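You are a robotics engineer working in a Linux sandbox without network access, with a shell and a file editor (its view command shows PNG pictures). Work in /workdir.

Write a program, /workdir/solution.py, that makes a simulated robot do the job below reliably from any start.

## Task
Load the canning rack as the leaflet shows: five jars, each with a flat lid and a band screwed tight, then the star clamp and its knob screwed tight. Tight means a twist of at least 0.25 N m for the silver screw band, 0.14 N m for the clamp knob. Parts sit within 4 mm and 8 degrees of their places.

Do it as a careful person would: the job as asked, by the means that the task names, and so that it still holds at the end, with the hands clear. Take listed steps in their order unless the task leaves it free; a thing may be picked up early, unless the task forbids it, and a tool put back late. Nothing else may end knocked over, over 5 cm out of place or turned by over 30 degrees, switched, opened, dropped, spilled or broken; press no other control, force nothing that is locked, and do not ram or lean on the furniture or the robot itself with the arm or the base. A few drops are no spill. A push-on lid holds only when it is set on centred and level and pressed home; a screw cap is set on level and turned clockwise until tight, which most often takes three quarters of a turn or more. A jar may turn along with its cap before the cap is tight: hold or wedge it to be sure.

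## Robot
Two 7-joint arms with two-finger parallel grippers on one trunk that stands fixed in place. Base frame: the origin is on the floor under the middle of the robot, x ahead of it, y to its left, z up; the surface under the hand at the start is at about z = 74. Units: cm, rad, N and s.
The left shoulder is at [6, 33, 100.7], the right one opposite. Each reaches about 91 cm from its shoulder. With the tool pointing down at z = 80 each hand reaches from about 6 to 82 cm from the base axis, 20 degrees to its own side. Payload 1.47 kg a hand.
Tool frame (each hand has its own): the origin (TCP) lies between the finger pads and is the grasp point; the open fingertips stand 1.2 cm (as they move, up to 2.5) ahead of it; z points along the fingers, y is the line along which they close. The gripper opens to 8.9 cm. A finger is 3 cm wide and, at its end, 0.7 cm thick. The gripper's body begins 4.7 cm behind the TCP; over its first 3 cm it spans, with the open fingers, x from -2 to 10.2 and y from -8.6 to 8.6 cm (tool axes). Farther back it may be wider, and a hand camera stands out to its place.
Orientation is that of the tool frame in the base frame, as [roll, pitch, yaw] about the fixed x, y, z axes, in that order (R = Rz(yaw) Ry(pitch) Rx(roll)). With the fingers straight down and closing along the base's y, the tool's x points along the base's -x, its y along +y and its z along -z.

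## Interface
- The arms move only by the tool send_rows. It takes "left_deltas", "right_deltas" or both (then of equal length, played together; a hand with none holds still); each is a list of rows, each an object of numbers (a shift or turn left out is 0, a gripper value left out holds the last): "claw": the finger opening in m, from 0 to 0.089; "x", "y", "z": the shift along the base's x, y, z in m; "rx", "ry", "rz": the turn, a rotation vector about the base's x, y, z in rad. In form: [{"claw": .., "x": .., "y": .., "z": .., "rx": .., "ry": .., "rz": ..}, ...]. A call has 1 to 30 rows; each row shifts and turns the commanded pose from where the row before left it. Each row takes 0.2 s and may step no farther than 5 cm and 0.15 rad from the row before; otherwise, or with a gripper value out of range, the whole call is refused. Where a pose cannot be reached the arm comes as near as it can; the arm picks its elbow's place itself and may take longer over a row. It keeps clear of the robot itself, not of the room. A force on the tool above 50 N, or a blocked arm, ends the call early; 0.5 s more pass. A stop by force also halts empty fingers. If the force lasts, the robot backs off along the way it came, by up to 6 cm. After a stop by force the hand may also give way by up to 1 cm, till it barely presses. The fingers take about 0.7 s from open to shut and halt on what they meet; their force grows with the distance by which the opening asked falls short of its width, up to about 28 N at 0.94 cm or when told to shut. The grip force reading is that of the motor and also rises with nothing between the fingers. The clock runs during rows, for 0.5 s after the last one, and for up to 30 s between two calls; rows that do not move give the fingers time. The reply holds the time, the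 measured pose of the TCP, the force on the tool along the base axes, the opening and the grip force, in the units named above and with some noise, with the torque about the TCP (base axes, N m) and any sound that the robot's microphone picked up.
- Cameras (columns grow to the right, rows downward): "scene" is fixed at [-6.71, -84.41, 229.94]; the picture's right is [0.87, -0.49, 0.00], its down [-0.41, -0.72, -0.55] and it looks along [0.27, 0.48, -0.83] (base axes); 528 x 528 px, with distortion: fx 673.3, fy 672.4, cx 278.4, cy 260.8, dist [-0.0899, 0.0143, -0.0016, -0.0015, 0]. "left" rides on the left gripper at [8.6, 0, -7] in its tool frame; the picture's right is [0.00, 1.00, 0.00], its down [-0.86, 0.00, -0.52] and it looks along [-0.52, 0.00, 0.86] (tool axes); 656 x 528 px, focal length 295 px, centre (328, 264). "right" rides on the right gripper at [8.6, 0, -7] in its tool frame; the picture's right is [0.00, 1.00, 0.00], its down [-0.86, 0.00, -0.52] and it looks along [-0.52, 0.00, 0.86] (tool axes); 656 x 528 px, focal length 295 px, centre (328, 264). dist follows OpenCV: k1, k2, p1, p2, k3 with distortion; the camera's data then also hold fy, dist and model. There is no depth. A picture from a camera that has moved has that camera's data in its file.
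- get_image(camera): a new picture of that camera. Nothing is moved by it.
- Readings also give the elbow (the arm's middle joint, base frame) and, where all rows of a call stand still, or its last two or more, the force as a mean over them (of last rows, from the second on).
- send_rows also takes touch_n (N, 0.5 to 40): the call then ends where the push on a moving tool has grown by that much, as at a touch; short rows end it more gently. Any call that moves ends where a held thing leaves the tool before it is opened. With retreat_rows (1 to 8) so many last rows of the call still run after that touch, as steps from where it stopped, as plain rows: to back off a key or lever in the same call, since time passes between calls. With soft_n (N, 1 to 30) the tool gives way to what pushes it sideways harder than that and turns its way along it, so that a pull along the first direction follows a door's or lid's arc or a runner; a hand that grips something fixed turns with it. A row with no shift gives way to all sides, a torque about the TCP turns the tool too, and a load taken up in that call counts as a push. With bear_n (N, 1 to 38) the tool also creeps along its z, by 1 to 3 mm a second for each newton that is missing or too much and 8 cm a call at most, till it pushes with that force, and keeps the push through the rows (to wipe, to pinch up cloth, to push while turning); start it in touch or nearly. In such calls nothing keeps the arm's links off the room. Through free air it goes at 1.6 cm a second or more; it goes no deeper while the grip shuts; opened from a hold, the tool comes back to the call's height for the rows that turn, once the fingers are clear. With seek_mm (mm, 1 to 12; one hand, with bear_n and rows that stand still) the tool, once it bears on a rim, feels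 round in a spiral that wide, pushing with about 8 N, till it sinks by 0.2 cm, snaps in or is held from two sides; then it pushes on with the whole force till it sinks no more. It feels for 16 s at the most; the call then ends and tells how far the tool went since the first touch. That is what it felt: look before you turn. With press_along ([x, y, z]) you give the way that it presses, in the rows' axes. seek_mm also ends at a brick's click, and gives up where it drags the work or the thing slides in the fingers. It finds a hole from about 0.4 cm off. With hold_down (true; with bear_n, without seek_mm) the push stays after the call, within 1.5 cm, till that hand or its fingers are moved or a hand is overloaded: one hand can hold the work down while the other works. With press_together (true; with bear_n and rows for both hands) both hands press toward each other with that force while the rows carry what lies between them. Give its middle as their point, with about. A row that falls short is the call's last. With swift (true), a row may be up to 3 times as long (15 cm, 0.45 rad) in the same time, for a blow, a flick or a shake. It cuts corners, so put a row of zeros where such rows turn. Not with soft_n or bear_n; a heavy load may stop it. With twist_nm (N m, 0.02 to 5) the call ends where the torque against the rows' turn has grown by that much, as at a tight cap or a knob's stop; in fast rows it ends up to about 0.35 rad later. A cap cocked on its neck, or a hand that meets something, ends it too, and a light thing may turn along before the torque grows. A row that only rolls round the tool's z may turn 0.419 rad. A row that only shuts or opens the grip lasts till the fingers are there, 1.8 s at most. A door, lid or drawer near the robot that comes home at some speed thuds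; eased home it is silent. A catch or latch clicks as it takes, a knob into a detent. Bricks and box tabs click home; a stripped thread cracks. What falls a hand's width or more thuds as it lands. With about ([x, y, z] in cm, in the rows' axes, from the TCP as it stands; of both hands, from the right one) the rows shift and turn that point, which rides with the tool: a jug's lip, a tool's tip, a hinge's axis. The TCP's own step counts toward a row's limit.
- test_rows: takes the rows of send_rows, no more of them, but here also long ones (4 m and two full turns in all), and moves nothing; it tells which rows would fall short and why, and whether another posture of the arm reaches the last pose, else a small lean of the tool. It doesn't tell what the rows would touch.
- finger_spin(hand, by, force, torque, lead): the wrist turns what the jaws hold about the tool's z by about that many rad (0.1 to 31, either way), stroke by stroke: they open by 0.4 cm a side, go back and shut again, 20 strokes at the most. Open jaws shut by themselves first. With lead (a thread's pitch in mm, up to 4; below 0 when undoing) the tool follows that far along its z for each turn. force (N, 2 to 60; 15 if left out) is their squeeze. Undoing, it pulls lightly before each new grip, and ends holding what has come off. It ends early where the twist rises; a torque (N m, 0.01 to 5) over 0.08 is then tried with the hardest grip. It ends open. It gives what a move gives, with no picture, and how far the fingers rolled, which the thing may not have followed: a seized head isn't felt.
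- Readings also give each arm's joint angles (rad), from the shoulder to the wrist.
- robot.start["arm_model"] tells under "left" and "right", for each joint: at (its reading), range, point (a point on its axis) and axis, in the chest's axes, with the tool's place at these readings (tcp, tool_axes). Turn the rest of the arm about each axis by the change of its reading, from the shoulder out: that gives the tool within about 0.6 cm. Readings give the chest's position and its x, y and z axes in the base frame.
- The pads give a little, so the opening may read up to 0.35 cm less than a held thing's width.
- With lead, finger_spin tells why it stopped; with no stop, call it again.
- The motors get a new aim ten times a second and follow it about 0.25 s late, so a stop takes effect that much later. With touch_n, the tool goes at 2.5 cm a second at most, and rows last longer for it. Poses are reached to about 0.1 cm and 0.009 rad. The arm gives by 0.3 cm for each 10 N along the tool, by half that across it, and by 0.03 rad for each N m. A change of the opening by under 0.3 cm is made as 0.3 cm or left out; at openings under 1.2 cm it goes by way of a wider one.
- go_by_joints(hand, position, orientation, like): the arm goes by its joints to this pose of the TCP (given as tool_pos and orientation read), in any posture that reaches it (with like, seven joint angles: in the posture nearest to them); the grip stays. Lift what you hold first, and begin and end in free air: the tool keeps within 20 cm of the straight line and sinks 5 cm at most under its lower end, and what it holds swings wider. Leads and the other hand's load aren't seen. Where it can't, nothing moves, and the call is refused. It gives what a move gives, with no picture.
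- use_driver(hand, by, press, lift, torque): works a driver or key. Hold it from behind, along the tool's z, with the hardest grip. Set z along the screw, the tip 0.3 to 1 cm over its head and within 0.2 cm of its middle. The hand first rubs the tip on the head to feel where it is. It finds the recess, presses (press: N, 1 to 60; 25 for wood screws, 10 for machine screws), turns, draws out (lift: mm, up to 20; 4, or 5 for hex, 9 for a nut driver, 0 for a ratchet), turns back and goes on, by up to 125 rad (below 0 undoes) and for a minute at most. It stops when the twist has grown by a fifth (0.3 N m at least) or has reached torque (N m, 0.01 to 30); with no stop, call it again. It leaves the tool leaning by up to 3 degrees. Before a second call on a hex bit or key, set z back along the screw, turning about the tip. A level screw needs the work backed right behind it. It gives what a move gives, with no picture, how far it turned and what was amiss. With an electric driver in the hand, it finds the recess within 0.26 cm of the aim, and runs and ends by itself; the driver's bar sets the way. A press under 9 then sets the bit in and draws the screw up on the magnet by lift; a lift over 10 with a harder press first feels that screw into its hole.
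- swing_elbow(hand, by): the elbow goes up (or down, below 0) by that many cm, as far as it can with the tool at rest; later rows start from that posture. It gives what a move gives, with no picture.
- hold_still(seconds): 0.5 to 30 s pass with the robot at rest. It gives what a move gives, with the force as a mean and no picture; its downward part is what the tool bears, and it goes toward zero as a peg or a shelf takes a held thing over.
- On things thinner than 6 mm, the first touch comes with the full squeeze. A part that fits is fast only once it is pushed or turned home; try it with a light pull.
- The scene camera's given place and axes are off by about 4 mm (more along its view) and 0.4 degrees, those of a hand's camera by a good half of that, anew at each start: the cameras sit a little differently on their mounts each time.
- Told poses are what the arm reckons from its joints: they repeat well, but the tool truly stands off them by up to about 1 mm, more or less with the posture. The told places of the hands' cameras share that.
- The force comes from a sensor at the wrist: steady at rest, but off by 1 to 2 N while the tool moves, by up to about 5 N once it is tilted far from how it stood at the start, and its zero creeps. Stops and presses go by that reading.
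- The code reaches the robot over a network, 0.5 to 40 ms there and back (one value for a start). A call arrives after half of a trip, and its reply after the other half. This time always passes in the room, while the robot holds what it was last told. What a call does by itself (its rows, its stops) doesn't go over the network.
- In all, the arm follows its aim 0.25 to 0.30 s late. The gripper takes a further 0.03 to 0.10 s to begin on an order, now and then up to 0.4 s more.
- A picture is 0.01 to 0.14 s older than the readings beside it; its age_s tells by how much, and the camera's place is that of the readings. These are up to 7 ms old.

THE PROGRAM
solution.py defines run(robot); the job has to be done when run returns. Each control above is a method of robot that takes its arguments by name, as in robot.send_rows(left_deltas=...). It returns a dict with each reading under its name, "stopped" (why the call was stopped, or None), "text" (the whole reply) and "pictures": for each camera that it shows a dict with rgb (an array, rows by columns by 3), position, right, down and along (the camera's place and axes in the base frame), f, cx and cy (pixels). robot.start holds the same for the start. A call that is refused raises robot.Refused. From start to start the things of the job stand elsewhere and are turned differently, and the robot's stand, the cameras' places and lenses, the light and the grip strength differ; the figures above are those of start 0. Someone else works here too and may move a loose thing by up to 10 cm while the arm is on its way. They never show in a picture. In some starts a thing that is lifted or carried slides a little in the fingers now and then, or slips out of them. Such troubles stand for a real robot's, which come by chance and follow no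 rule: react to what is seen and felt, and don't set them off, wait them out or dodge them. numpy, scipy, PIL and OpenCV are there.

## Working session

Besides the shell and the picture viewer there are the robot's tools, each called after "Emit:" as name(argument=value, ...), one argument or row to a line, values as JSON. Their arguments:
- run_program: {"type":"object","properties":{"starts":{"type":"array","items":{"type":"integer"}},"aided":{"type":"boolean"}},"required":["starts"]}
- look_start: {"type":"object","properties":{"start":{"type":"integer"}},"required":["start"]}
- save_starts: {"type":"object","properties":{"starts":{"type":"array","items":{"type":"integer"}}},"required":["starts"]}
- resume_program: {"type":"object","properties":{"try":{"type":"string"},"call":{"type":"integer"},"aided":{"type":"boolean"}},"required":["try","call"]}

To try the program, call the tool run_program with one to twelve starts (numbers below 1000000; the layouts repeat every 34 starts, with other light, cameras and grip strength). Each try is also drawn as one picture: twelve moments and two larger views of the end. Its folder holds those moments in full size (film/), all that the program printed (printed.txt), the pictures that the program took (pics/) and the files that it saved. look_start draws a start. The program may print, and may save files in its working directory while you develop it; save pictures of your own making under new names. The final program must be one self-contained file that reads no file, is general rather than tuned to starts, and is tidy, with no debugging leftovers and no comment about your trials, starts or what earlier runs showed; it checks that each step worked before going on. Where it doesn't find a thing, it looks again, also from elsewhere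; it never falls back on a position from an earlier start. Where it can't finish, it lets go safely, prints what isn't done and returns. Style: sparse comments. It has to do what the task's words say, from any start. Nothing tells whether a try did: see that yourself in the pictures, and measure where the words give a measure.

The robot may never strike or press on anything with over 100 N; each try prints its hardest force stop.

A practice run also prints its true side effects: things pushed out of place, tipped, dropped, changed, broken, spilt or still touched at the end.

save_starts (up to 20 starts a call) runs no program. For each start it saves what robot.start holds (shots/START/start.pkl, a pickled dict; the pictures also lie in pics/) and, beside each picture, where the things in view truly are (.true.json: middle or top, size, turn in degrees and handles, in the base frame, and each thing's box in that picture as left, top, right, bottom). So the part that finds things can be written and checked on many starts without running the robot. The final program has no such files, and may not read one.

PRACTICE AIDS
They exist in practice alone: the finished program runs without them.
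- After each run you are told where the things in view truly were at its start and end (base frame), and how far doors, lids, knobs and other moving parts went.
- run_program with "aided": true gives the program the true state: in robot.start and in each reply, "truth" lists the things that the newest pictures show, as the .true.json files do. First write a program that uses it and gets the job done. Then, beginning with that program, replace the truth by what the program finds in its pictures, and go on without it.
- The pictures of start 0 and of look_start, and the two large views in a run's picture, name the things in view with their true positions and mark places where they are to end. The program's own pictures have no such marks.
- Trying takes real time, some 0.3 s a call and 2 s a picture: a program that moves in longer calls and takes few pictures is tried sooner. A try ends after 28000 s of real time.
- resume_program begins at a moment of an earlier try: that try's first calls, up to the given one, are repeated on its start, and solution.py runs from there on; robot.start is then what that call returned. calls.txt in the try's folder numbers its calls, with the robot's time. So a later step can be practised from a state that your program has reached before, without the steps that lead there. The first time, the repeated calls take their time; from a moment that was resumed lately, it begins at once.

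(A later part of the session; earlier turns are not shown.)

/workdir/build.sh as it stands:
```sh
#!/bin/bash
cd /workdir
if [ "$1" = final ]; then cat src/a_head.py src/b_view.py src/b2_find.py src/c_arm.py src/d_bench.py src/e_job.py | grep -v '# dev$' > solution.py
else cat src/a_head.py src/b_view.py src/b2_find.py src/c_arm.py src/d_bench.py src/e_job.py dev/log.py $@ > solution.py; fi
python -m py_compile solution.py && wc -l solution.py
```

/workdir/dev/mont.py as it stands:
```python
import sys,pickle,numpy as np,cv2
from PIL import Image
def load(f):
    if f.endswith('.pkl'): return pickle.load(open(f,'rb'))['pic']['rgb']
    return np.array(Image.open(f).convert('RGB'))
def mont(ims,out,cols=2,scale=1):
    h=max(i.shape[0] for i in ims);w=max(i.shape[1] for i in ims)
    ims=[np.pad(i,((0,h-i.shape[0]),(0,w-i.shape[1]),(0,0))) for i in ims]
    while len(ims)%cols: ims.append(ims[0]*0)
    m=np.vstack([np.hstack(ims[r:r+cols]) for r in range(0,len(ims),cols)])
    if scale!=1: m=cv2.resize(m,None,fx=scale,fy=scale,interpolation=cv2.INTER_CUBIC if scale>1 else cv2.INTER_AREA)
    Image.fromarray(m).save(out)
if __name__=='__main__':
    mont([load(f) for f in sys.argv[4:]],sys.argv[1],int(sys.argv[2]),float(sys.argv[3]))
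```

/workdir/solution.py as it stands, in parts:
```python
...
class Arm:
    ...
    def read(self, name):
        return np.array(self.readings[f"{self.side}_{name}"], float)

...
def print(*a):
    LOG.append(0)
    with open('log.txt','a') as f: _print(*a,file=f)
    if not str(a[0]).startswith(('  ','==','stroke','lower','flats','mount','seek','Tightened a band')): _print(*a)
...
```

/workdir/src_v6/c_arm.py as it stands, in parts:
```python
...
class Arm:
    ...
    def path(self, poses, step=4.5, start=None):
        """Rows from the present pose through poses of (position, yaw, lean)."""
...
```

```bash
cd /workdir && for s in 1 10 12 26; do echo "-- $s"; awk '/== knob/{f=1} f' runs/038_start$s/log.txt | grep -E "PIC|Trouble|measure knob|held" | grep -v survey | head -24 | cut -c1-110 | tr '\n' ';' | sed 's/  */ /g'; echo; done
```

```text
-- 1
782 PIC left rack;785 PIC left inspect knob; measure knob [67.03 7.64 74. ] [ 0.04 -0.07] yaw 0.000 sup 0.94 scale -0.007;787 PIC left hover knob; measure knob [67.02 7.72 74. ] [-0.01 0.08] yaw 0.000 sup 0.61 scale -0.011; held jar [-6.82 9.76 -1.48] tilt 0 yaw -88.0 [55.3, 5.6, 78.3]; held band [-6.83 9.7 -3.41] tilt 0 yaw -152.0 [55.3, 5.6, 81.5]; held lid [-5.38 5.91 1.72] tilt 0 yaw -91.0 [55.3, 5.6, 81.8];795 PIC left after drop; Trouble: the knob did not get through to its place;802 PIC left rack;804 PIC left confirm knob;806 PIC left confirm knob;808 PIC left confirm knob;810 PIC left confirm knob;812 PIC left confirm knob;814 PIC left confirm knob; Trouble: a knob is nowhere to be seen;849 PIC left rack;851 PIC left confirm knob;853 PIC left confirm knob;855 PIC left confirm knob;857 PIC left confirm knob;859 PIC left confirm knob;
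-- 10
935 PIC left rack;938 PIC left inspect knob; measure knob [70.48 4.86 74. ] [ 0.05 -0.05] yaw 0.000 sup 0.93 scale 0.017;940 PIC left hover knob; measure knob [70.37 4.85 74. ] [-0.11 -0.01] yaw 0.000 sup 0.61 scale -0.003; held jar [-8.85 -1.88 -1.91] tilt 0 yaw -150.0 [63.0, 10.1, 78.3]; held band [-8.9 -1.86 -0.3 ] tilt 0 yaw 29.0 [63.0, 10.1, 81.5];947 PIC left after drop; Trouble: the knob did not get through to its place;954 PIC left rack;956 PIC left confirm knob;958 PIC left confirm knob;960 PIC left confirm knob;962 PIC left confirm knob;964 PIC left confirm knob;966 PIC left confirm knob;983 PIC left rack;986 PIC left inspect knob; measure knob [ 40.69 -12.98 74. ] [-0.02 0.04] yaw 0.000 sup 0.42 scale 0.106;988 PIC left inspect knob; measure knob [ 40.73 -12.79 74. ] [0.02 0.23] yaw 0.000 sup 0.38 scale 0.100;990 PIC left inspect knob; measure knob [ 40.87 -12.85 74. ] [0.16 0.17] yaw 0.000 sup 0.46 scale 0.160;992 PIC left hover knob;
-- 12
1032 PIC left rack;1035 PIC left inspect knob; measure knob [40.88 17.08 74. ] [0.04 0.05] yaw 0.000 sup 0.99 scale -0.005;1037 PIC left hover knob; measure knob [40.85 17.03 74. ] [-0.02 -0.04] yaw 0.000 sup 0.67 scale 0.048; held jar [ 4.93 -8.01 -1.47] tilt 0 yaw 60.0 [49.6, 13.3, 78.3]; held lid [ 4.86 -7.97 -1.79] tilt 0 yaw -82.0 [49.5, 13.4, 81.8]; held lid [ 5.12 -5.47 2.46] tilt 0 yaw -82.0 [49.5, 13.4, 81.8];1045 PIC left after drop; Trouble: the knob did not get through to its place;1052 PIC left rack;1054 PIC left confirm knob;1056 PIC left confirm knob;1058 PIC left confirm knob;1060 PIC left confirm knob;1062 PIC left confirm knob;1064 PIC left confirm knob;1080 PIC left rack;1083 PIC left inspect knob; measure knob [64.14 -2.64 74. ] [-0.11 -0.5 ] yaw 0.000 sup 0.32 scale 0.052;1085 PIC left inspect knob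; measure knob [64.29 -2.6 74. ] [ 0.05 -0.47] yaw 0.000 sup 0.47 scale 0.146;1087 PIC left inspect knob; measure knob [64.3 -2.67 74. ] [ 0.06 -0.53] yaw 0.000 sup 0.64 scale 0.162;
-- 26
824 PIC left rack;827 PIC left inspect knob; measure knob [76.92 20.3 74. ] [ 0.01 -0.04] yaw 0.000 sup 1.00 scale -0.007;829 PIC left hover knob; measure knob [76.98 20.24 74. ] [ 0.06 -0.07] yaw 0.000 sup 0.76 scale -0.012; held knob [0.03 0. 1.82] tilt 1 yaw 162.0 [77.0, 20.2, 75.1]; held knob [0.01 0.02 1.84] tilt 1 yaw 162.0 [77.0, 20.1, 76.2]; held knob [-0.02 0.05 1.79] tilt 1 yaw -149.0 [72.0, 25.3, 82.6];837 PIC left after drop; Trouble: the knob did not get through to its place;844 PIC left rack;846 PIC left confirm knob;848 PIC left confirm knob;850 PIC left confirm knob;852 PIC left confirm knob;854 PIC left confirm knob;856 PIC left confirm knob;873 PIC left rack;876 PIC left inspect knob; measure knob [76.38 26.12 74. ] [0.18 0.11] yaw 0.000 sup 0.96 scale -0.028;878 PIC left hover knob; measure knob [76.5 25.89 74. ] [ 0.12 -0.23] yaw 0.000 sup 0.64 scale 0.025; held knob [-0.13 0.06 1.64] tilt 177 yaw -37.0 [76.4, 26.1, 75.2]; held knob [-0.03 0.02 1.7 ] tilt 177 yaw -37.0 [76.4, 26.0, 78.7];
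```

```bash
cd /workdir && ./build.sh final && awk 'length>120' solution.py; grep -nE "dev|STAT|Logged|truth|open\(|\.tag" solution.py; python -m pyflakes solution.py 2>&1 | head; python - <<'E'
import ast,re
src=open('solution.py').read(); t=ast.parse(src)
names=set()
for n in ast.walk(t):
    if isinstance(n,(ast.FunctionDef,ast.ClassDef)): names.add(n.name)
    if isinstance(n,ast.Name) and isinstance(n.ctx,ast.Store): names.add(n.id)
    if isinstance(n,ast.Attribute) and isinstance(n.ctx,ast.Store): names.add(n.attr)
    if isinstance(n,ast.alias): names.add(n.asname or n.name)
print([n for n in names if len(re.findall(r'\b%s\b'%n,src))<2])
E
grep -n "#" solution.py | cut -c1-150; grep -c "" solution.py; cp solution.py dev/final_039.py
```

```text
1257 solution.py
359:    paper = np.isin(labels, [k for k in range(1, count) if stats[k, cv2.CC_STAT_AREA] * CELL ** 2 > 100])
python3.13: No module named pyflakes
[]
162:        # A common offset of all edges is allowed for, as blur and glare widen things.
199:    tint: object  # the layer in which it stands out
200:    patch: tuple  # height, inner and outer radius of the tinted patch, radius clear of it
201:    layer: str  # the layer in which its outline is fitted
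203:    wall: float = 0.0  # how much lower the outline runs on the side that faces the camera
204:    rests: tuple = (TABLE,)  # heights at which it may be found
205:    seat: float = TABLE  # height at which it meets the rack
207:    tips: float = 0.0  # height of the fingertips in the grip
210:    turns: float = 0.0  # angle from the thread's start to its stop
218:    tried: tuple = ()  # yaws of the hand at which it could not be taken
301:    if part.kind is KNOB:  # dark and grey where the star's blue hub was
304:    if part.kind is LID:  # it may lie well off the jar's middle
413:        self.offset, self.twist = np.zeros(3), 0.0  # how the held part lies in the hand
425:    drift = property(lambda self: abs(self.read("joint angles")[[2, 4]]).max())  # roll of upper arm or forearm
527:CLEAR = 87.5  # height above everything on the table
535:POST = 5  # stations 0 to 4 are the holes
572:        self.seen = Counter()  # the most parts of each kind that were ever listed
573:        self.unseen = 0.0  # height of the tallest part that has not been found
576:    # Room and reach
706:    # Finding things
846:FLAT = np.pi / 7  # angle between the band's flats
847:TWISTS = {BAND: (0.32, 0.28), KNOB: (0.2, 0.16)}  # aimed at, and least accepted
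859:    # Picking and placing
877:        if touched:  # the fingertips reach farther as they close, and would drag what they stand on
879:        arm.jaws(kind.width - 0.55)  # not shut, so that a slipping part is not flicked away
985:    # Screwing
1116:    # The steps
1128:        arm.jaws(LID.width + 0.3)  # the pads guide it down onto the rim
1155:            if arm.feel(lifted(arm.pose, 0.8), 4.0, 0.1):  # a light pull tells whether the thread has caught
1257
```

Emit:
run_program(
  starts=[500,503,506,509,512,515,518,521,524,527,530,533],
)

```text
start 500: the program ran to its end; ended at 1346 s after 700 calls; force stops 0; side effects: none; picture: runs/039_start500/film.png
truly, at the start (base frame, cm): round canning rack middle [64.2, 19.6, 79.6], turned -75.0 degrees; open strawberry jam jar middle [68.3, 64.8, 77.6], turned 118.0 degrees; flat gold lid middle [75.2, -3.6, 76.0], turned -86.0 degrees; open strawberry jam jar middle [47.5, 46.6, 77.6], turned 151.0 degrees; flat gold lid middle [75.8, -11.8, 76.0], turned -86.0 degrees; open strawberry jam jar middle [44.7, 34.1, 77.6], turned -103.0 degrees; flat gold lid middle [76.3, -20.0, 76.0], turned -86.0 degrees; open strawberry jam jar middle [55.9, 43.1, 77.6], turned -90.0 degrees; flat gold lid middle [67.7, -8.3, 76.0], turned -86.0 degrees; open strawberry jam jar middle [45.7, 63.6, 77.6], turned -2.0 degrees; flat gold lid middle [68.3, -16.4, 76.0], turned -86.0 degrees; blue star clamp middle [69.4, 50.2, 77.0], turned -54.0 degrees; silver screw band middle [43.8, 9.9, 74.7], turned -21.0 degrees; silver screw band middle [56.3, -26.6, 74.7], turned 55.0 degrees; silver screw band middle [45.9, -9.8, 74.7], turned 22.0 degrees; silver screw band middle [45.2, -0.3, 74.7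], turned 35.0 degrees
truly, at the end (base frame, cm): round canning rack middle [64.2, 19.6, 79.6], turned -75.0 degrees; open strawberry jam jar middle [57.0, 22.3, 78.3], turned 81.0 degrees; flat gold lid middle [64.4, 27.2, 81.8], turned -80.0 degrees; open strawberry jam jar middle [64.4, 27.2, 78.3], turned 86.0 degrees; flat gold lid middle [68.3, 13.3, 81.8], turned -78.0 degrees; open strawberry jam jar middle [68.4, 13.3, 78.3], turned -132.0 degrees; flat gold lid middle [59.5, 13.7, 81.8], turned -80.0 degrees; open strawberry jam jar middle [71.4, 21.6, 78.3], turned -115.0 degrees; flat gold lid middle [71.4, 21.7, 81.8], turned -83.0 degrees; open strawberry jam jar middle [59.5, 13.7, 78.3], turned -75.0 degrees; flat gold lid middle [57.0, 22.3, 81.8], turned -60.0 degrees; blue star clamp middle [64.6, 19.7, 83.0], turned -75.0 degrees; silver screw band middle [71.4, 21.6, 81.5], turned -28.0 degrees; silver screw band middle [59.5, 13.7, 81.5], turned 72.0 degrees; silver screw band middle [57.0, 22.3, 81.5], turned 36.0 degrees; silver screw band middle [64.4, 27.2, 81.5], turned 16.0 degrees
Trouble: the jar was not gripped
Trouble: the jar has been moved
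Tightened a band to 0.32 N m
Tightened a band to 0.32 N m
Tightened a band to 0.34 N m
Tightened a band to 0.35 N m
Tightened a band to 0.41 N m
Tightened a knob to 0.21 N m
The rack is loaded.

start 503: the program ran to its end; ended at 1301 s after 668 calls; force stops 0; side effects: none; picture: runs/039_start503/film.png
truly, at the start (base frame, cm): round canning rack middle [58.3, 2.8, 79.6], turned -93.0 degrees; open strawberry jam jar middle [40.2, 18.6, 77.6], turned -68.0 degrees; flat gold lid middle [68.9, -17.2, 76.0], turned -94.0 degrees; open strawberry jam jar middle [41.5, 34.0, 77.6], turned 172.0 degrees; flat gold lid middle [68.2, -25.3, 76.0], turned -94.0 degrees; open strawberry jam jar middle [46.9, 52.4, 77.6], turned -3.0 degrees; flat gold lid middle [67.6, -33.5, 76.0], turned -94.0 degrees; open strawberry jam jar middle [53.6, 19.5, 77.6], turned -76.0 degrees; flat gold lid middle [60.8, -20.7, 76.0], turned -94.0 degrees; open strawberry jam jar middle [49.7, 29.9, 77.6], turned -88.0 degrees; flat gold lid middle [60.2, -28.8, 76.0], turned -94.0 degrees; blue star clamp middle [67.0, 38.5, 77.0], turned -51.0 degrees; silver screw band middle [40.4, -13.5, 74.7], turned -152.0 degrees; silver screw band middle [37.3, -1.1, 74.7], turned -13.0 degrees; silver screw band middle [49.2, -44.0, 74.7], turned 49.0 degrees; silver screw band middle [50.6, -18.4, 74.7], turned 95.0 degrees
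truly, at the end (base frame, cm): round canning rack middle [58.3, 2.9, 79.6], turned -93.0 degrees; open strawberry jam jar middle [60.3, -4.4, 78.3], turned -86.0 degrees; flat gold lid middle [60.9, 9.9, 81.8], turned -68.0 degrees; open strawberry jam jar middle [52.0, -1.3, 78.3], turned 129.0 degrees; flat gold lid middle [52.4, 7.6, 81.8], turned -81.0 degrees; open strawberry jam jar middle [52.4, 7.6, 78.3], turned -13.0 degrees; flat gold lid middle [52.0, -1.3, 81.8], turned -73.0 degrees; open strawberry jam jar middle [65.8, 2.5, 78.3], turned -101.0 degrees; flat gold lid middle [65.7, 2.6, 81.8], turned -83.0 degrees; open strawberry jam jar middle [60.9, 9.9, 78.3], turned -136.0 degrees; flat gold lid middle [60.4, -4.4, 81.8], turned -61.0 degrees; blue star clamp middle [58.8, 2.9, 83.0], turned -94.0 degrees; silver screw band middle [52.4, 7.6, 81.5], turned -142.0 degrees; silver screw band middle [60.9, 9.9, 81.5], turned -30.0 degrees; silver screw band middle [52.0, -1.3, 81.5], turned 71.0 degrees; silver screw band middle [65.8, 2.5, 81.5], turned 105.0 degrees
Trouble: the jar is no longer under the hand
Trouble: the jar has been moved
Tightened a band to 0.43 N m
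Tightened a band to 0.36 N m
Tightened a band to 0.32 N m
Tightened a band to 0.34 N m
Tightened a band to 0.35 N m
Tightened a knob to 0.23 N m
The rack is loaded.

start 506: the program ran to its end; ended at 1442 s after 794 calls; force stops 0; side effects: none; picture: runs/039_start506/film.png
truly, at the start (base frame, cm): round canning rack middle [60.5, 25.0, 79.6], turned -90.0 degrees; open strawberry jam jar middle [59.8, 70.5, 77.6], turned -53.0 degrees; flat gold lid middle [72.4, 5.9, 76.0], turned -91.0 degrees; open strawberry jam jar middle [54.1, 44.1, 77.6], turned 136.0 degrees; flat gold lid middle [72.2, -2.3, 76.0], turned -91.0 degrees; open strawberry jam jar middle [45.3, 65.9, 77.6], turned -160.0 degrees; flat gold lid middle [72.0, -10.5, 76.0], turned -91.0 degrees; open strawberry jam jar middle [43.1, 35.3, 77.6], turned 120.0 degrees; flat gold lid middle [64.5, 2.0, 76.0], turned -91.0 degrees; open strawberry jam jar middle [45.2, 55.9, 77.6], turned -121.0 degrees; flat gold lid middle [64.3, -6.2, 76.0], turned -91.0 degrees; blue star clamp middle [70.1, 51.6, 77.0], turned -50.0 degrees; silver screw band middle [44.4, 18.3, 74.7], turned -66.0 degrees; silver screw band middle [45.9, -7.9, 74.7], turned -79.0 degrees; silver screw band middle [48.1, -17.9, 74.7], turned -147.0 degrees; silver screw band middle [54.0, 5.4, 74.7], turned -35.0 degrees
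truly, at the end (base frame, cm): round canning rack middle [60.4, 25.0, 79.6], turned -90.0 degrees; open strawberry jam jar middle [54.2, 29.4, 78.3], turned -75.0 degrees; flat gold lid middle [54.2, 29.4, 81.8], turned -80.0 degrees; open strawberry jam jar middle [68.0, 25.0, 78.3], turned 98.0 degrees; flat gold lid middle [62.8, 17.9, 81.8], turned -62.0 degrees; open strawberry jam jar middle [54.4, 20.6, 78.3], turned 120.0 degrees; flat gold lid middle [54.5, 20.7, 81.8], turned -76.0 degrees; open strawberry jam jar middle [62.8, 17.9, 78.3], turned 90.0 degrees; flat gold lid middle [62.6, 32.1, 81.8], turned -59.0 degrees; open strawberry jam jar middle [62.7, 32.2, 78.3], turned -154.0 degrees; flat gold lid middle [68.0, 25.0, 81.8], turned -85.0 degrees; blue star clamp middle [60.9, 25.0, 83.0], turned -91.0 degrees; silver screw band middle [62.7, 32.2, 81.5], turned -8.0 degrees; silver screw band middle [54.2, 29.4, 81.5], turned -57.0 degrees; silver screw band middle [62.8, 17.9, 81.5], turned -141.0 degrees; silver screw band middle [68.0, 25.0, 81.5], turned -35.0 degrees
Trouble: the left arm did not arrive (stopped in row 6 (left hand): the held thing left the tool; the commanded pose is now the measured one)
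Trouble: the lid is no longer under the hand
Trouble: the lid was not gripped
Trouble: the lid was not gripped
Trouble: the lid was not gripped
Trouble: the lid may be tilted in the hand
Tightened a band to 0.33 N m
Tightened a band to 0.37 N m
Tightened a band to 0.35 N m
Tightened a band to 0.38 N m
Trouble: the band is no longer under the hand
Trouble: the band has been moved
Tightened a band to 0.36 N m
Tightened a knob to 0.22 N m
The rack is loaded.

start 509: the program ran to its end; ended at 1295 s after 672 calls; force stops 0; side effects: none; picture: runs/039_start509/film.png
truly, at the start (base frame, cm): round canning rack middle [55.6, 5.2, 79.6], turned 173.0 degrees; open strawberry jam jar middle [45.1, 26.8, 77.6], turned 19.0 degrees; flat gold lid middle [74.4, -15.9, 76.0], turned -94.0 degrees; open strawberry jam jar middle [51.1, 55.4, 77.6], turned -22.0 degrees; flat gold lid middle [73.7, -24.1, 76.0], turned -94.0 degrees; open strawberry jam jar middle [47.4, 36.8, 77.6], turned -97.0 degrees; flat gold lid middle [73.1, -32.3, 76.0], turned -94.0 degrees; open strawberry jam jar middle [54.7, 26.8, 77.6], turned -76.0 degrees; flat gold lid middle [66.3, -19.4, 76.0], turned -94.0 degrees; open strawberry jam jar middle [55.9, 37.3, 77.6], turned -90.0 degrees; flat gold lid middle [65.6, -27.6, 76.0], turned -94.0 degrees; blue star clamp middle [69.5, 39.7, 77.0], turned -71.0 degrees; silver screw band middle [55.3, -13.5, 74.7], turned -126.0 degrees; silver screw band middle [46.3, -26.1, 74.7], turned 95.0 degrees; silver screw band middle [69.1, -42.4, 74.7], turned -5.0 degrees; silver screw band middle [45.5, -15.6, 74.7], turned 105.0 degrees
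truly, at the end (base frame, cm): round canning rack middle [55.5, 5.3, 79.6], turned 172.0 degrees; open strawberry jam jar middle [54.5, -2.3, 78.3], turned -21.0 degrees; flat gold lid middle [48.1, 3.8, 81.8], turned -80.0 degrees; open strawberry jam jar middle [51.8, 11.9, 78.3], turned -74.0 degrees; flat gold lid middle [62.2, 2.2, 81.8], turned -77.0 degrees; open strawberry jam jar middle [48.1, 3.8, 78.3], turned -168.0 degrees; flat gold lid middle [54.5, -2.3, 81.8], turned -79.0 degrees; open strawberry jam jar middle [62.2, 2.2, 78.3], turned -108.0 degrees; flat gold lid middle [60.5, 10.8, 81.8], turned -70.0 degrees; open strawberry jam jar middle [60.6, 10.8, 78.3], turned -121.0 degrees; flat gold lid middle [51.7, 11.8, 81.8], turned -67.0 degrees; blue star clamp middle [55.9, 5.1, 83.0], turned -112.0 degrees; silver screw band middle [62.2, 2.2, 81.5], turned -145.0 degrees; silver screw band middle [51.8, 11.9, 81.5], turned 109.0 degrees; silver screw band middle [48.1, 3.8, 81.5], turned 24.0 degrees; silver screw band middle [60.6, 10.8, 81.5], turned 124.0 degrees
Trouble: the band is no longer under the hand
Trouble: the band has been moved
Tightened a band to 0.36 N m
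Tightened a band to 0.33 N m
Tightened a band to 0.36 N m
Tightened a band to 0.34 N m
Tightened a band to 0.36 N m
Tightened a knob to 0.20 N m
The rack is loaded.

start 512: the program ran to its end; ended at 1356 s after 683 calls; force stops 0; side effects: none; picture: runs/039_start512/film.png
truly, at the start (base frame, cm): round canning rack middle [58.1, 26.9, 79.6], turned 171.0 degrees; open strawberry jam jar middle [57.9, 66.0, 77.6], turned -94.0 degrees; flat gold lid middle [67.3, -0.3, 76.0], turned -90.0 degrees; open strawberry jam jar middle [40.3, 42.0, 77.6], turned -103.0 degrees; flat gold lid middle [67.3, -8.5, 76.0], turned -90.0 degrees; open strawberry jam jar middle [48.8, 62.2, 77.6], turned -36.0 degrees; flat gold lid middle [67.3, -16.7, 76.0], turned -90.0 degrees; open strawberry jam jar middle [40.0, 30.3, 77.6], turned 6.0 degrees; flat gold lid middle [59.5, -4.4, 76.0], turned -90.0 degrees; open strawberry jam jar middle [47.6, 53.0, 77.6], turned -92.0 degrees; flat gold lid middle [59.5, -12.6, 76.0], turned -90.0 degrees; blue star clamp middle [63.2, 52.0, 77.0], turned -68.0 degrees; silver screw band middle [41.2, 2.2, 74.7], turned 94.0 degrees; silver screw band middle [47.4, -8.5, 74.7], turned 130.0 degrees; silver screw band middle [37.4, -16.6, 74.7], turned 96.0 degrees; silver screw band middle [59.0, -30.6, 74.7], turned 117.0 degrees
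truly, at the end (base frame, cm): round canning rack middle [57.9, 27.0, 79.6], turned 171.0 degrees; open strawberry jam jar middle [50.4, 25.7, 78.3], turned 177.0 degrees; flat gold lid middle [63.1, 32.5, 81.8], turned -37.0 degrees; open strawberry jam jar middle [63.1, 32.4, 78.3], turned -132.0 degrees; flat gold lid middle [50.4, 25.7, 81.8], turned -53.0 degrees; open strawberry jam jar middle [54.3, 33.6, 78.3], turned -85.0 degrees; flat gold lid middle [56.9, 19.6, 81.8], turned -81.0 degrees; open strawberry jam jar middle [64.7, 23.7, 78.3], turned -8.0 degrees; flat gold lid middle [54.3, 33.6, 81.8], turned -71.0 degrees; open strawberry jam jar middle [56.9, 19.5, 78.3], turned -127.0 degrees; flat gold lid middle [64.6, 23.7, 81.8], turned -64.0 degrees; blue star clamp middle [58.3, 26.8, 83.0], turned -117.0 degrees; silver screw band middle [54.3, 33.6, 81.5], turned 108.0 degrees; silver screw band middle [64.7, 23.7, 81.5], turned 163.0 degrees; silver screw band middle [50.4, 25.7, 81.5], turned 118.0 degrees; silver screw band middle [56.9, 19.5, 81.5], turned 130.0 degrees
Tightened a band to 0.38 N m
Tightened a band to 0.34 N m
Tightened a band to 0.34 N m
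Tightened a band to 0.39 N m
Tightened a band to 0.37 N m
Tightened a knob to 0.21 N m
The rack is loaded.

start 515: the program ran to its end; ended at 1333 s after 686 calls; force stops 0; side effects: none; picture: runs/039_start515/film.png
truly, at the start (base frame, cm): round canning rack middle [52.1, 9.5, 79.6], turned -91.0 degrees; open strawberry jam jar middle [35.8, 24.9, 77.6], turned -81.0 degrees; flat gold lid middle [62.3, -10.3, 76.0], turned -90.0 degrees; open strawberry jam jar middle [41.7, 43.2, 77.6], turned -157.0 degrees; flat gold lid middle [62.3, -18.5, 76.0], turned -90.0 degrees; open strawberry jam jar middle [32.4, 50.1, 77.6], turned 79.0 degrees; flat gold lid middle [62.3, -26.7, 76.0], turned -90.0 degrees; open strawberry jam jar middle [37.3, 33.6, 77.6], turned -93.0 degrees; flat gold lid middle [54.5, -14.4, 76.0], turned -90.0 degrees; open strawberry jam jar middle [44.0, 57.8, 77.6], turned -88.0 degrees; flat gold lid middle [54.5, -22.6, 76.0], turned -90.0 degrees; blue star clamp middle [61.4, 42.0, 77.0], turned -22.0 degrees; silver screw band middle [35.8, 13.0, 74.7], turned 166.0 degrees; silver screw band middle [35.8, -26.0, 74.7], turned -10.0 degrees; silver screw band middle [44.3, -21.9, 74.7], turned -155.0 degrees; silver screw band middle [39.9, -10.9, 74.7], turned -106.0 degrees
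truly, at the end (base frame, cm): round canning rack middle [52.1, 9.5, 79.6], turned -91.0 degrees; open strawberry jam jar middle [59.7, 9.5, 78.3], turned -58.0 degrees; flat gold lid middle [54.5, 16.7, 81.8], turned -83.0 degrees; open strawberry jam jar middle [54.5, 16.7, 78.3], turned 127.0 degrees; flat gold lid middle [46.0, 14.0, 81.8], turned -60.0 degrees; open strawberry jam jar middle [45.9, 5.1, 78.3], turned 12.0 degrees; flat gold lid middle [45.9, 5.2, 81.8], turned -59.0 degrees; open strawberry jam jar middle [54.4, 2.4, 78.3], turned -136.0 degrees; flat gold lid middle [59.7, 9.5, 81.8], turned -74.0 degrees; open strawberry jam jar middle [46.0, 14.0, 78.3], turned -110.0 degrees; flat gold lid middle [54.5, 2.4, 81.8], turned -60.0 degrees; blue star clamp middle [52.3, 9.9, 83.0], turned -23.0 degrees; silver screw band middle [54.5, 16.7, 81.5], turned -119.0 degrees; silver screw band middle [54.4, 2.4, 81.5], turned 5.0 degrees; silver screw band middle [46.0, 14.0, 81.5], turned -146.0 degrees; silver screw band middle [59.7, 9.5, 81.5], turned -87.0 degrees
Tightened a band to 0.36 N m
Tightened a band to 0.34 N m
Tightened a band to 0.34 N m
Tightened a band to 0.36 N m
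Tightened a band to 0.41 N m
Trouble: the left arm did not arrive (stopped in row 5 (left hand): the held thing left the tool; the commanded pose is now the measured one)
Tightened a knob to 0.20 N m
The rack is loaded.

start 518: the program ran to its end; ended at 1450 s after 722 calls; force stops 0; side effects: none; picture: runs/039_start518/film.png
truly, at the start (base frame, cm): round canning rack middle [68.0, 7.5, 79.6], turned -1.0 degrees; open strawberry jam jar middle [50.3, 21.8, 77.6], turned -162.0 degrees; flat gold lid middle [76.9, -11.8, 76.0], turned -94.0 degrees; open strawberry jam jar middle [59.1, 31.3, 77.6], turned -18.0 degrees; flat gold lid middle [76.3, -20.0, 76.0], turned -94.0 degrees; open strawberry jam jar middle [51.6, 45.6, 77.6], turned 24.0 degrees; flat gold lid middle [75.8, -28.2, 76.0], turned -94.0 degrees; open strawberry jam jar middle [49.5, 9.6, 77.6], turned -3.0 degrees; flat gold lid middle [68.8, -15.4, 76.0], turned -94.0 degrees; open strawberry jam jar middle [60.6, 41.8, 77.6], turned -93.0 degrees; flat gold lid middle [68.3, -23.6, 76.0], turned -94.0 degrees; blue star clamp middle [81.7, 40.4, 77.0], turned -90.0 degrees; silver screw band middle [46.4, -0.9, 74.7], turned -87.0 degrees; silver screw band middle [49.5, -14.4, 74.7], turned -82.0 degrees; silver screw band middle [57.8, -34.9, 74.7], turned -148.0 degrees; silver screw band middle [58.3, -12.4, 74.7], turned 6.0 degrees
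truly, at the end (base frame, cm): round canning rack middle [67.9, 7.6, 79.6], turned -1.0 degrees; open strawberry jam jar middle [63.3, 1.4, 78.3], turned -170.0 degrees; flat gold lid middle [74.9, 9.9, 81.8], turned -44.0 degrees; open strawberry jam jar middle [74.9, 9.8, 78.3], turned -59.0 degrees; flat gold lid middle [72.3, 1.4, 81.8], turned -109.0 degrees; open strawberry jam jar middle [60.7, 9.9, 78.3], turned -75.0 degrees; flat gold lid middle [63.3, 1.4, 81.8], turned -80.0 degrees; open strawberry jam jar middle [72.3, 1.4, 78.3], turned -37.0 degrees; flat gold lid middle [67.8, 15.2, 81.8], turned -49.0 degrees; open strawberry jam jar middle [67.9, 15.1, 78.3], turned -144.0 degrees; flat gold lid middle [60.7, 9.8, 81.8], turned -78.0 degrees; blue star clamp middle [68.2, 7.2, 83.0], turned -144.0 degrees; silver screw band middle [74.9, 9.8, 81.5], turned -90.0 degrees; silver screw band middle [67.9, 15.1, 81.5], turned -89.0 degrees; silver screw band middle [63.3, 1.4, 81.5], turned -145.0 degrees; silver screw band middle [72.3, 1.4, 81.5], turned -51.0 degrees
Trouble: the band is no longer under the hand
Trouble: the band has been moved
Tightened a band to 0.33 N m
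Tightened a band to 0.32 N m
Tightened a band to 0.36 N m
Tightened a band to 0.33 N m
Tightened a band to 0.39 N m
Tightened a knob to 0.21 N m
The rack is loaded.

start 521: the program ran to its end; ended at 1317 s after 684 calls; force stops 0; side effects: none; picture: runs/039_start521/film.png
truly, at the start (base frame, cm): round canning rack middle [62.7, 19.2, 79.6], turned -168.0 degrees; open strawberry jam jar middle [47.1, 42.2, 77.6], turned 121.0 degrees; flat gold lid middle [70.3, 0.0, 76.0], turned -90.0 degrees; open strawberry jam jar middle [48.6, 52.2, 77.6], turned -56.0 degrees; flat gold lid middle [70.3, -8.2, 76.0], turned -90.0 degrees; open strawberry jam jar middle [42.9, 66.8, 77.6], turned -168.0 degrees; flat gold lid middle [70.3, -16.4, 76.0], turned -90.0 degrees; open strawberry jam jar middle [40.8, 13.7, 77.6], turned -11.0 degrees; flat gold lid middle [62.5, -4.1, 76.0], turned -90.0 degrees; open strawberry jam jar middle [37.9, 49.9, 77.6], turned 6.0 degrees; flat gold lid middle [62.5, -12.3, 76.0], turned -90.0 degrees; blue star clamp middle [68.8, 50.0, 77.0], turned -20.0 degrees; silver screw band middle [41.7, 0.9, 74.7], turned -92.0 degrees; silver screw band middle [43.7, -21.4, 74.7], turned 130.0 degrees; silver screw band middle [51.9, -9.7, 74.7], turned -179.0 degrees; silver screw band middle [52.3, 0.5, 74.7], turned -109.0 degrees
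truly, at the end (base frame, cm): round canning rack middle [62.7, 19.2, 79.6], turned -168.0 degrees; open strawberry jam jar middle [64.3, 11.9, 78.3], turned 73.0 degrees; flat gold lid middle [70.2, 18.5, 81.8], turned -87.0 degrees; open strawberry jam jar middle [65.7, 26.1, 78.3], turned -98.0 degrees; flat gold lid middle [64.3, 11.9, 81.8], turned -70.0 degrees; open strawberry jam jar middle [57.1, 24.2, 78.3], turned 148.0 degrees; flat gold lid middle [56.2, 15.4, 81.8], turned -70.0 degrees; open strawberry jam jar middle [70.2, 18.5, 78.3], turned -6.0 degrees; flat gold lid middle [65.6, 26.1, 81.8], turned -77.0 degrees; open strawberry jam jar middle [56.1, 15.4, 78.3], turned -65.0 degrees; flat gold lid middle [57.0, 24.2, 81.8], turned -79.0 degrees; blue star clamp middle [62.9, 19.7, 83.0], turned -24.0 degrees; silver screw band middle [57.1, 24.2, 81.5], turned -86.0 degrees; silver screw band middle [56.1, 15.4, 81.5], turned 159.0 degrees; silver screw band middle [70.2, 18.5, 81.5], turned -166.0 degrees; silver screw band middle [65.7, 26.1, 81.5], turned -96.0 degrees
Tightened a band to 0.39 N m
Tightened a band to 0.40 N m
Tightened a band to 0.34 N m
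Trouble: the left arm did not arrive (stopped in row 9 (left hand): the held thing left the tool; the commanded pose is now the measured one)
Tightened a band to 0.35 N m
Tightened a band to 0.33 N m
Tightened a knob to 0.21 N m
The rack is loaded.

start 524: the program ran to its end; ended at 1317 s after 661 calls; force stops 0; side effects: none; picture: runs/039_start524/film.png
truly, at the start (base frame, cm): round canning rack middle [61.2, 10.9, 79.6], turned 100.0 degrees; open strawberry jam jar middle [42.0, 33.8, 77.6], turned -136.0 degrees; flat gold lid middle [68.4, -10.1, 76.0], turned -66.0 degrees; open strawberry jam jar middle [37.9, 44.6, 77.6], turned -111.0 degrees; flat gold lid middle [71.7, -17.6, 76.0], turned -66.0 degrees; open strawberry jam jar middle [43.2, 58.7, 77.6], turned 165.0 degrees; flat gold lid middle [75.0, -25.1, 76.0], turned -66.0 degrees; open strawberry jam jar middle [50.9, 33.1, 77.6], turned -90.0 degrees; flat gold lid middle [62.9, -17.0, 76.0], turned -66.0 degrees; open strawberry jam jar middle [48.0, 45.6, 77.6], turned -94.0 degrees; flat gold lid middle [66.2, -24.5, 76.0], turned -66.0 degrees; blue star clamp middle [68.7, 40.3, 77.0], turned -36.0 degrees; silver screw band middle [41.2, -11.1, 74.7], turned 84.0 degrees; silver screw band middle [41.5, 0.4, 74.7], turned 72.0 degrees; silver screw band middle [40.3, -35.7, 74.7], turned -3.0 degrees; silver screw band middle [49.9, -12.9, 74.7], turned 109.0 degrees
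truly, at the end (base frame, cm): round canning rack middle [61.1, 11.0, 79.6], turned 99.0 degrees; open strawberry jam jar middle [66.3, 16.5, 78.3], turned -165.0 degrees; flat gold lid middle [66.3, 16.5, 81.8], turned -44.0 degrees; open strawberry jam jar middle [57.5, 17.7, 78.3], turned -143.0 degrees; flat gold lid middle [57.5, 17.6, 81.8], turned -46.0 degrees; open strawberry jam jar middle [53.6, 9.7, 78.3], turned 59.0 degrees; flat gold lid middle [53.6, 9.7, 81.8], turned -54.0 degrees; open strawberry jam jar middle [67.9, 7.7, 78.3], turned -126.0 degrees; flat gold lid middle [67.9, 7.7, 81.8], turned -67.0 degrees; open strawberry jam jar middle [60.0, 3.5, 78.3], turned -162.0 degrees; flat gold lid middle [60.0, 3.5, 81.8], turned -58.0 degrees; blue star clamp middle [61.3, 11.4, 83.0], turned -44.0 degrees; silver screw band middle [57.5, 17.7, 81.5], turned 85.0 degrees; silver screw band middle [66.3, 16.5, 81.5], turned 80.0 degrees; silver screw band middle [53.6, 9.7, 81.5], turned 13.0 degrees; silver screw band middle [67.9, 7.7, 81.5], turned 111.0 degrees
Trouble: the jar is no longer under the hand
Trouble: the jar has been moved
Tightened a band to 0.36 N m
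Tightened a band to 0.35 N m
Tightened a band to 0.36 N m
Tightened a band to 0.38 N m
Tightened a band to 0.40 N m
Tightened a knob to 0.20 N m
The rack is loaded.

start 527: the program ran to its end; ended at 1356 s after 678 calls; force stops 0; side effects: none; picture: runs/039_start527/film.png
truly, at the start (base frame, cm): round canning rack middle [63.5, 9.7, 79.6], turned -96.0 degrees; open strawberry jam jar middle [45.3, 30.2, 77.6], turned -87.0 degrees; flat gold lid middle [77.9, -11.0, 76.0], turned -77.0 degrees; open strawberry jam jar middle [48.4, 41.5, 77.6], turned -93.0 degrees; flat gold lid middle [79.7, -19.0, 76.0], turned -77.0 degrees; open strawberry jam jar middle [49.8, 53.0, 77.6], turned -35.0 degrees; flat gold lid middle [81.5, -27.0, 76.0], turned -77.0 degrees; open strawberry jam jar middle [46.1, 14.1, 77.6], turned 102.0 degrees; flat gold lid middle [71.2, -16.8, 76.0], turned -77.0 degrees; open strawberry jam jar middle [55.9, 42.3, 77.6], turned -90.0 degrees; flat gold lid middle [73.0, -24.8, 76.0], turned -77.0 degrees; blue star clamp middle [67.6, 39.2, 77.0], turned -89.0 degrees; silver screw band middle [45.0, -7.4, 74.7], turned 15.0 degrees; silver screw band middle [43.1, -37.8, 74.7], turned -123.0 degrees; silver screw band middle [55.0, -11.2, 74.7], turned 4.0 degrees; silver screw band middle [51.6, -37.4, 74.7], turned 90.0 degrees
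truly, at the end (base frame, cm): round canning rack middle [63.1, 9.9, 79.6], turned -97.0 degrees; open strawberry jam jar middle [64.7, 2.6, 78.3], turned -114.0 degrees; flat gold lid middle [66.1, 16.8, 81.8], turned -32.0 degrees; open strawberry jam jar middle [56.6, 6.1, 78.3], turned -145.0 degrees; flat gold lid middle [64.7, 2.5, 81.8], turned -60.0 degrees; open strawberry jam jar middle [57.5, 15.0, 78.3], turned -55.0 degrees; flat gold lid middle [56.6, 6.1, 81.8], turned -59.0 degrees; open strawberry jam jar middle [70.7, 9.2, 78.3], turned 105.0 degrees; flat gold lid middle [70.6, 9.1, 81.8], turned -60.0 degrees; open strawberry jam jar middle [66.1, 16.8, 78.3], turned -156.0 degrees; flat gold lid middle [57.5, 15.0, 81.8], turned -49.0 degrees; blue star clamp middle [63.6, 9.9, 83.0], turned -96.0 degrees; silver screw band middle [70.7, 9.2, 81.5], turned 31.0 degrees; silver screw band middle [56.6, 6.1, 81.5], turned 128.0 degrees; silver screw band middle [66.1, 16.8, 81.5], turned 42.0 degrees; silver screw band middle [64.7, 2.6, 81.5], turned 128.0 degrees
Tightened a band to 0.39 N m
Tightened a band to 0.39 N m
Tightened a band to 0.32 N m
Tightened a band to 0.36 N m
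Tightened a band to 0.44 N m
Tightened a knob to 0.20 N m
The rack is loaded.

start 530: the program ran to its end; ended at 1362 s after 690 calls; force stops 0; side effects: none; picture: runs/039_start530/film.png
truly, at the start (base frame, cm): round canning rack middle [60.5, 10.0, 79.6], turned -90.0 degrees; open strawberry jam jar middle [43.8, 41.8, 77.6], turned -42.0 degrees; flat gold lid middle [74.8, -12.8, 76.0], turned -92.0 degrees; open strawberry jam jar middle [43.3, 56.1, 77.6], turned 113.0 degrees; flat gold lid middle [74.5, -21.0, 76.0], turned -92.0 degrees; open strawberry jam jar middle [53.3, 43.1, 77.6], turned 73.0 degrees; flat gold lid middle [74.2, -29.2, 76.0], turned -92.0 degrees; open strawberry jam jar middle [45.7, 31.3, 77.6], turned -61.0 degrees; flat gold lid middle [66.8, -16.7, 76.0], turned -92.0 degrees; open strawberry jam jar middle [56.1, 56.1, 77.6], turned -128.0 degrees; flat gold lid middle [66.6, -24.9, 76.0], turned -92.0 degrees; blue star clamp middle [72.1, 38.7, 77.0], turned -85.0 degrees; silver screw band middle [43.6, 10.2, 74.7], turned 109.0 degrees; silver screw band middle [44.0, -7.2, 74.7], turned 175.0 degrees; silver screw band middle [50.7, -15.4, 74.7], turned -67.0 degrees; silver screw band middle [77.8, -2.7, 74.7], turned 72.0 degrees
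truly, at the end (base frame, cm): round canning rack middle [60.3, 10.0, 79.6], turned -90.0 degrees; open strawberry jam jar middle [62.8, 2.9, 78.3], turned -101.0 degrees; flat gold lid middle [62.5, 17.2, 81.8], turned -71.0 degrees; open strawberry jam jar middle [54.1, 14.3, 78.3], turned 94.0 degrees; flat gold lid middle [54.2, 14.2, 81.8], turned -83.0 degrees; open strawberry jam jar middle [62.5, 17.2, 78.3], turned -19.0 degrees; flat gold lid middle [54.3, 5.3, 81.8], turned -68.0 degrees; open strawberry jam jar middle [67.9, 10.1, 78.3], turned -91.0 degrees; flat gold lid middle [68.0, 10.1, 81.8], turned -85.0 degrees; open strawberry jam jar middle [54.3, 5.4, 78.3], turned 170.0 degrees; flat gold lid middle [62.9, 2.9, 81.8], turned -69.0 degrees; blue star clamp middle [60.8, 9.9, 83.0], turned -90.0 degrees; silver screw band middle [62.5, 17.2, 81.5], turned -179.0 degrees; silver screw band middle [67.9, 10.1, 81.5], turned 177.0 degrees; silver screw band middle [54.2, 14.3, 81.5], turned -65.0 degrees; silver screw band middle [54.3, 5.4, 81.5], turned 57.0 degrees
Trouble: the jar is no longer under the hand
Trouble: the jar has been moved
Tightened a band to 0.39 N m
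Tightened a band to 0.33 N m
Tightened a band to 0.34 N m
Tightened a band to 0.36 N m
Tightened a band to 0.37 N m
Tightened a knob to 0.25 N m
The rack is loaded.

start 533: the program ran to its end; ended at 1311 s after 670 calls; force stops 0; side effects: none; picture: runs/039_start533/film.png
truly, at the start (base frame, cm): round canning rack middle [64.0, 13.2, 79.6], turned -72.0 degrees; open strawberry jam jar middle [46.3, 37.2, 77.6], turned 79.0 degrees; flat gold lid middle [78.3, -11.8, 76.0], turned -89.0 degrees; open strawberry jam jar middle [43.8, 19.5, 77.6], turned 59.0 degrees; flat gold lid middle [78.4, -20.0, 76.0], turned -89.0 degrees; open strawberry jam jar middle [44.1, 45.3, 77.6], turned 178.0 degrees; flat gold lid middle [78.5, -28.2, 76.0], turned -89.0 degrees; open strawberry jam jar middle [55.0, 33.7, 77.6], turned -83.0 degrees; flat gold lid middle [70.5, -16.0, 76.0], turned -89.0 degrees; open strawberry jam jar middle [55.1, 42.7, 77.6], turned -75.0 degrees; flat gold lid middle [70.6, -24.2, 76.0], turned -89.0 degrees; blue star clamp middle [70.8, 39.3, 77.0], turned -39.0 degrees; silver screw band middle [45.6, -20.4, 74.7], turned 142.0 degrees; silver screw band middle [46.5, -10.1, 74.7], turned 52.0 degrees; silver screw band middle [49.6, -36.5, 74.7], turned 49.0 degrees; silver screw band middle [55.5, -24.2, 74.7], turned 160.0 degrees
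truly, at the end (base frame, cm): round canning rack middle [63.8, 13.3, 79.6], turned -72.0 degrees; open strawberry jam jar middle [59.4, 7.1, 78.3], turned 90.0 degrees; flat gold lid middle [70.9, 15.8, 81.8], turned -70.0 degrees; open strawberry jam jar middle [68.3, 7.2, 78.3], turned 39.0 degrees; flat gold lid middle [68.2, 7.2, 81.8], turned -77.0 degrees; open strawberry jam jar middle [56.5, 15.6, 78.3], turned 71.0 degrees; flat gold lid middle [59.3, 7.2, 81.8], turned -74.0 degrees; open strawberry jam jar middle [70.9, 15.8, 78.3], turned -74.0 degrees; flat gold lid middle [63.7, 20.8, 81.8], turned -82.0 degrees; open strawberry jam jar middle [63.6, 20.8, 78.3], turned -130.0 degrees; flat gold lid middle [56.6, 15.6, 81.8], turned -69.0 degrees; blue star clamp middle [64.2, 13.5, 83.0], turned -71.0 degrees; silver screw band middle [63.6, 20.8, 81.5], turned 143.0 degrees; silver screw band middle [70.9, 15.8, 81.5], turned 61.0 degrees; silver screw band middle [56.5, 15.6, 81.5], turned 76.0 degrees; silver screw band middle [68.3, 7.2, 81.5], turned 171.0 degrees
Tightened a band to 0.34 N m
Tightened a band to 0.38 N m
Tightened a band to 0.38 N m
Tightened a band to 0.39 N m
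Tightened a band to 0.39 N m
Tightened a knob to 0.22 N m
The rack is loaded.
```

```bash
cd /workdir && ls runs/039_start500 runs/039_start500/film; ls runs/039_start500/pics | tail -4; cat > dev/t.py <<'E'
import sys,glob,cv2; sys.path.insert(0,'dev')
from mont import mont
ims=[]
for r in sorted(glob.glob('runs/039_start*')):
    f=sorted(glob.glob(r+'/pics/*.png'),key=lambda p:int(p.split('/')[-1].split('_')[0]))[-1]
    im=cv2.imread(f)[...,::-1].copy(); cv2.putText(im,r[-3:],(10,40),0,1.3,(255,255,0),3); ims.append(im[:460,98:558])
mont(ims,'dev/v.png',4,0.85)
E
python dev/t.py
```

```text
runs/039_start500:
calls.txt
film
film.png
pics
printed.txt
solution.py

runs/039_start500/film:
00_0s.png
01_45s.png
02_90s.png
03_135s.png
04_201s.png
05_287s.png
06_469s.png
07_659s.png
08_862s.png
09_1007s.png
10_1189s.png
11_1346s.png
644_left.json
644_left.png
756_left.json
756_left.png
```

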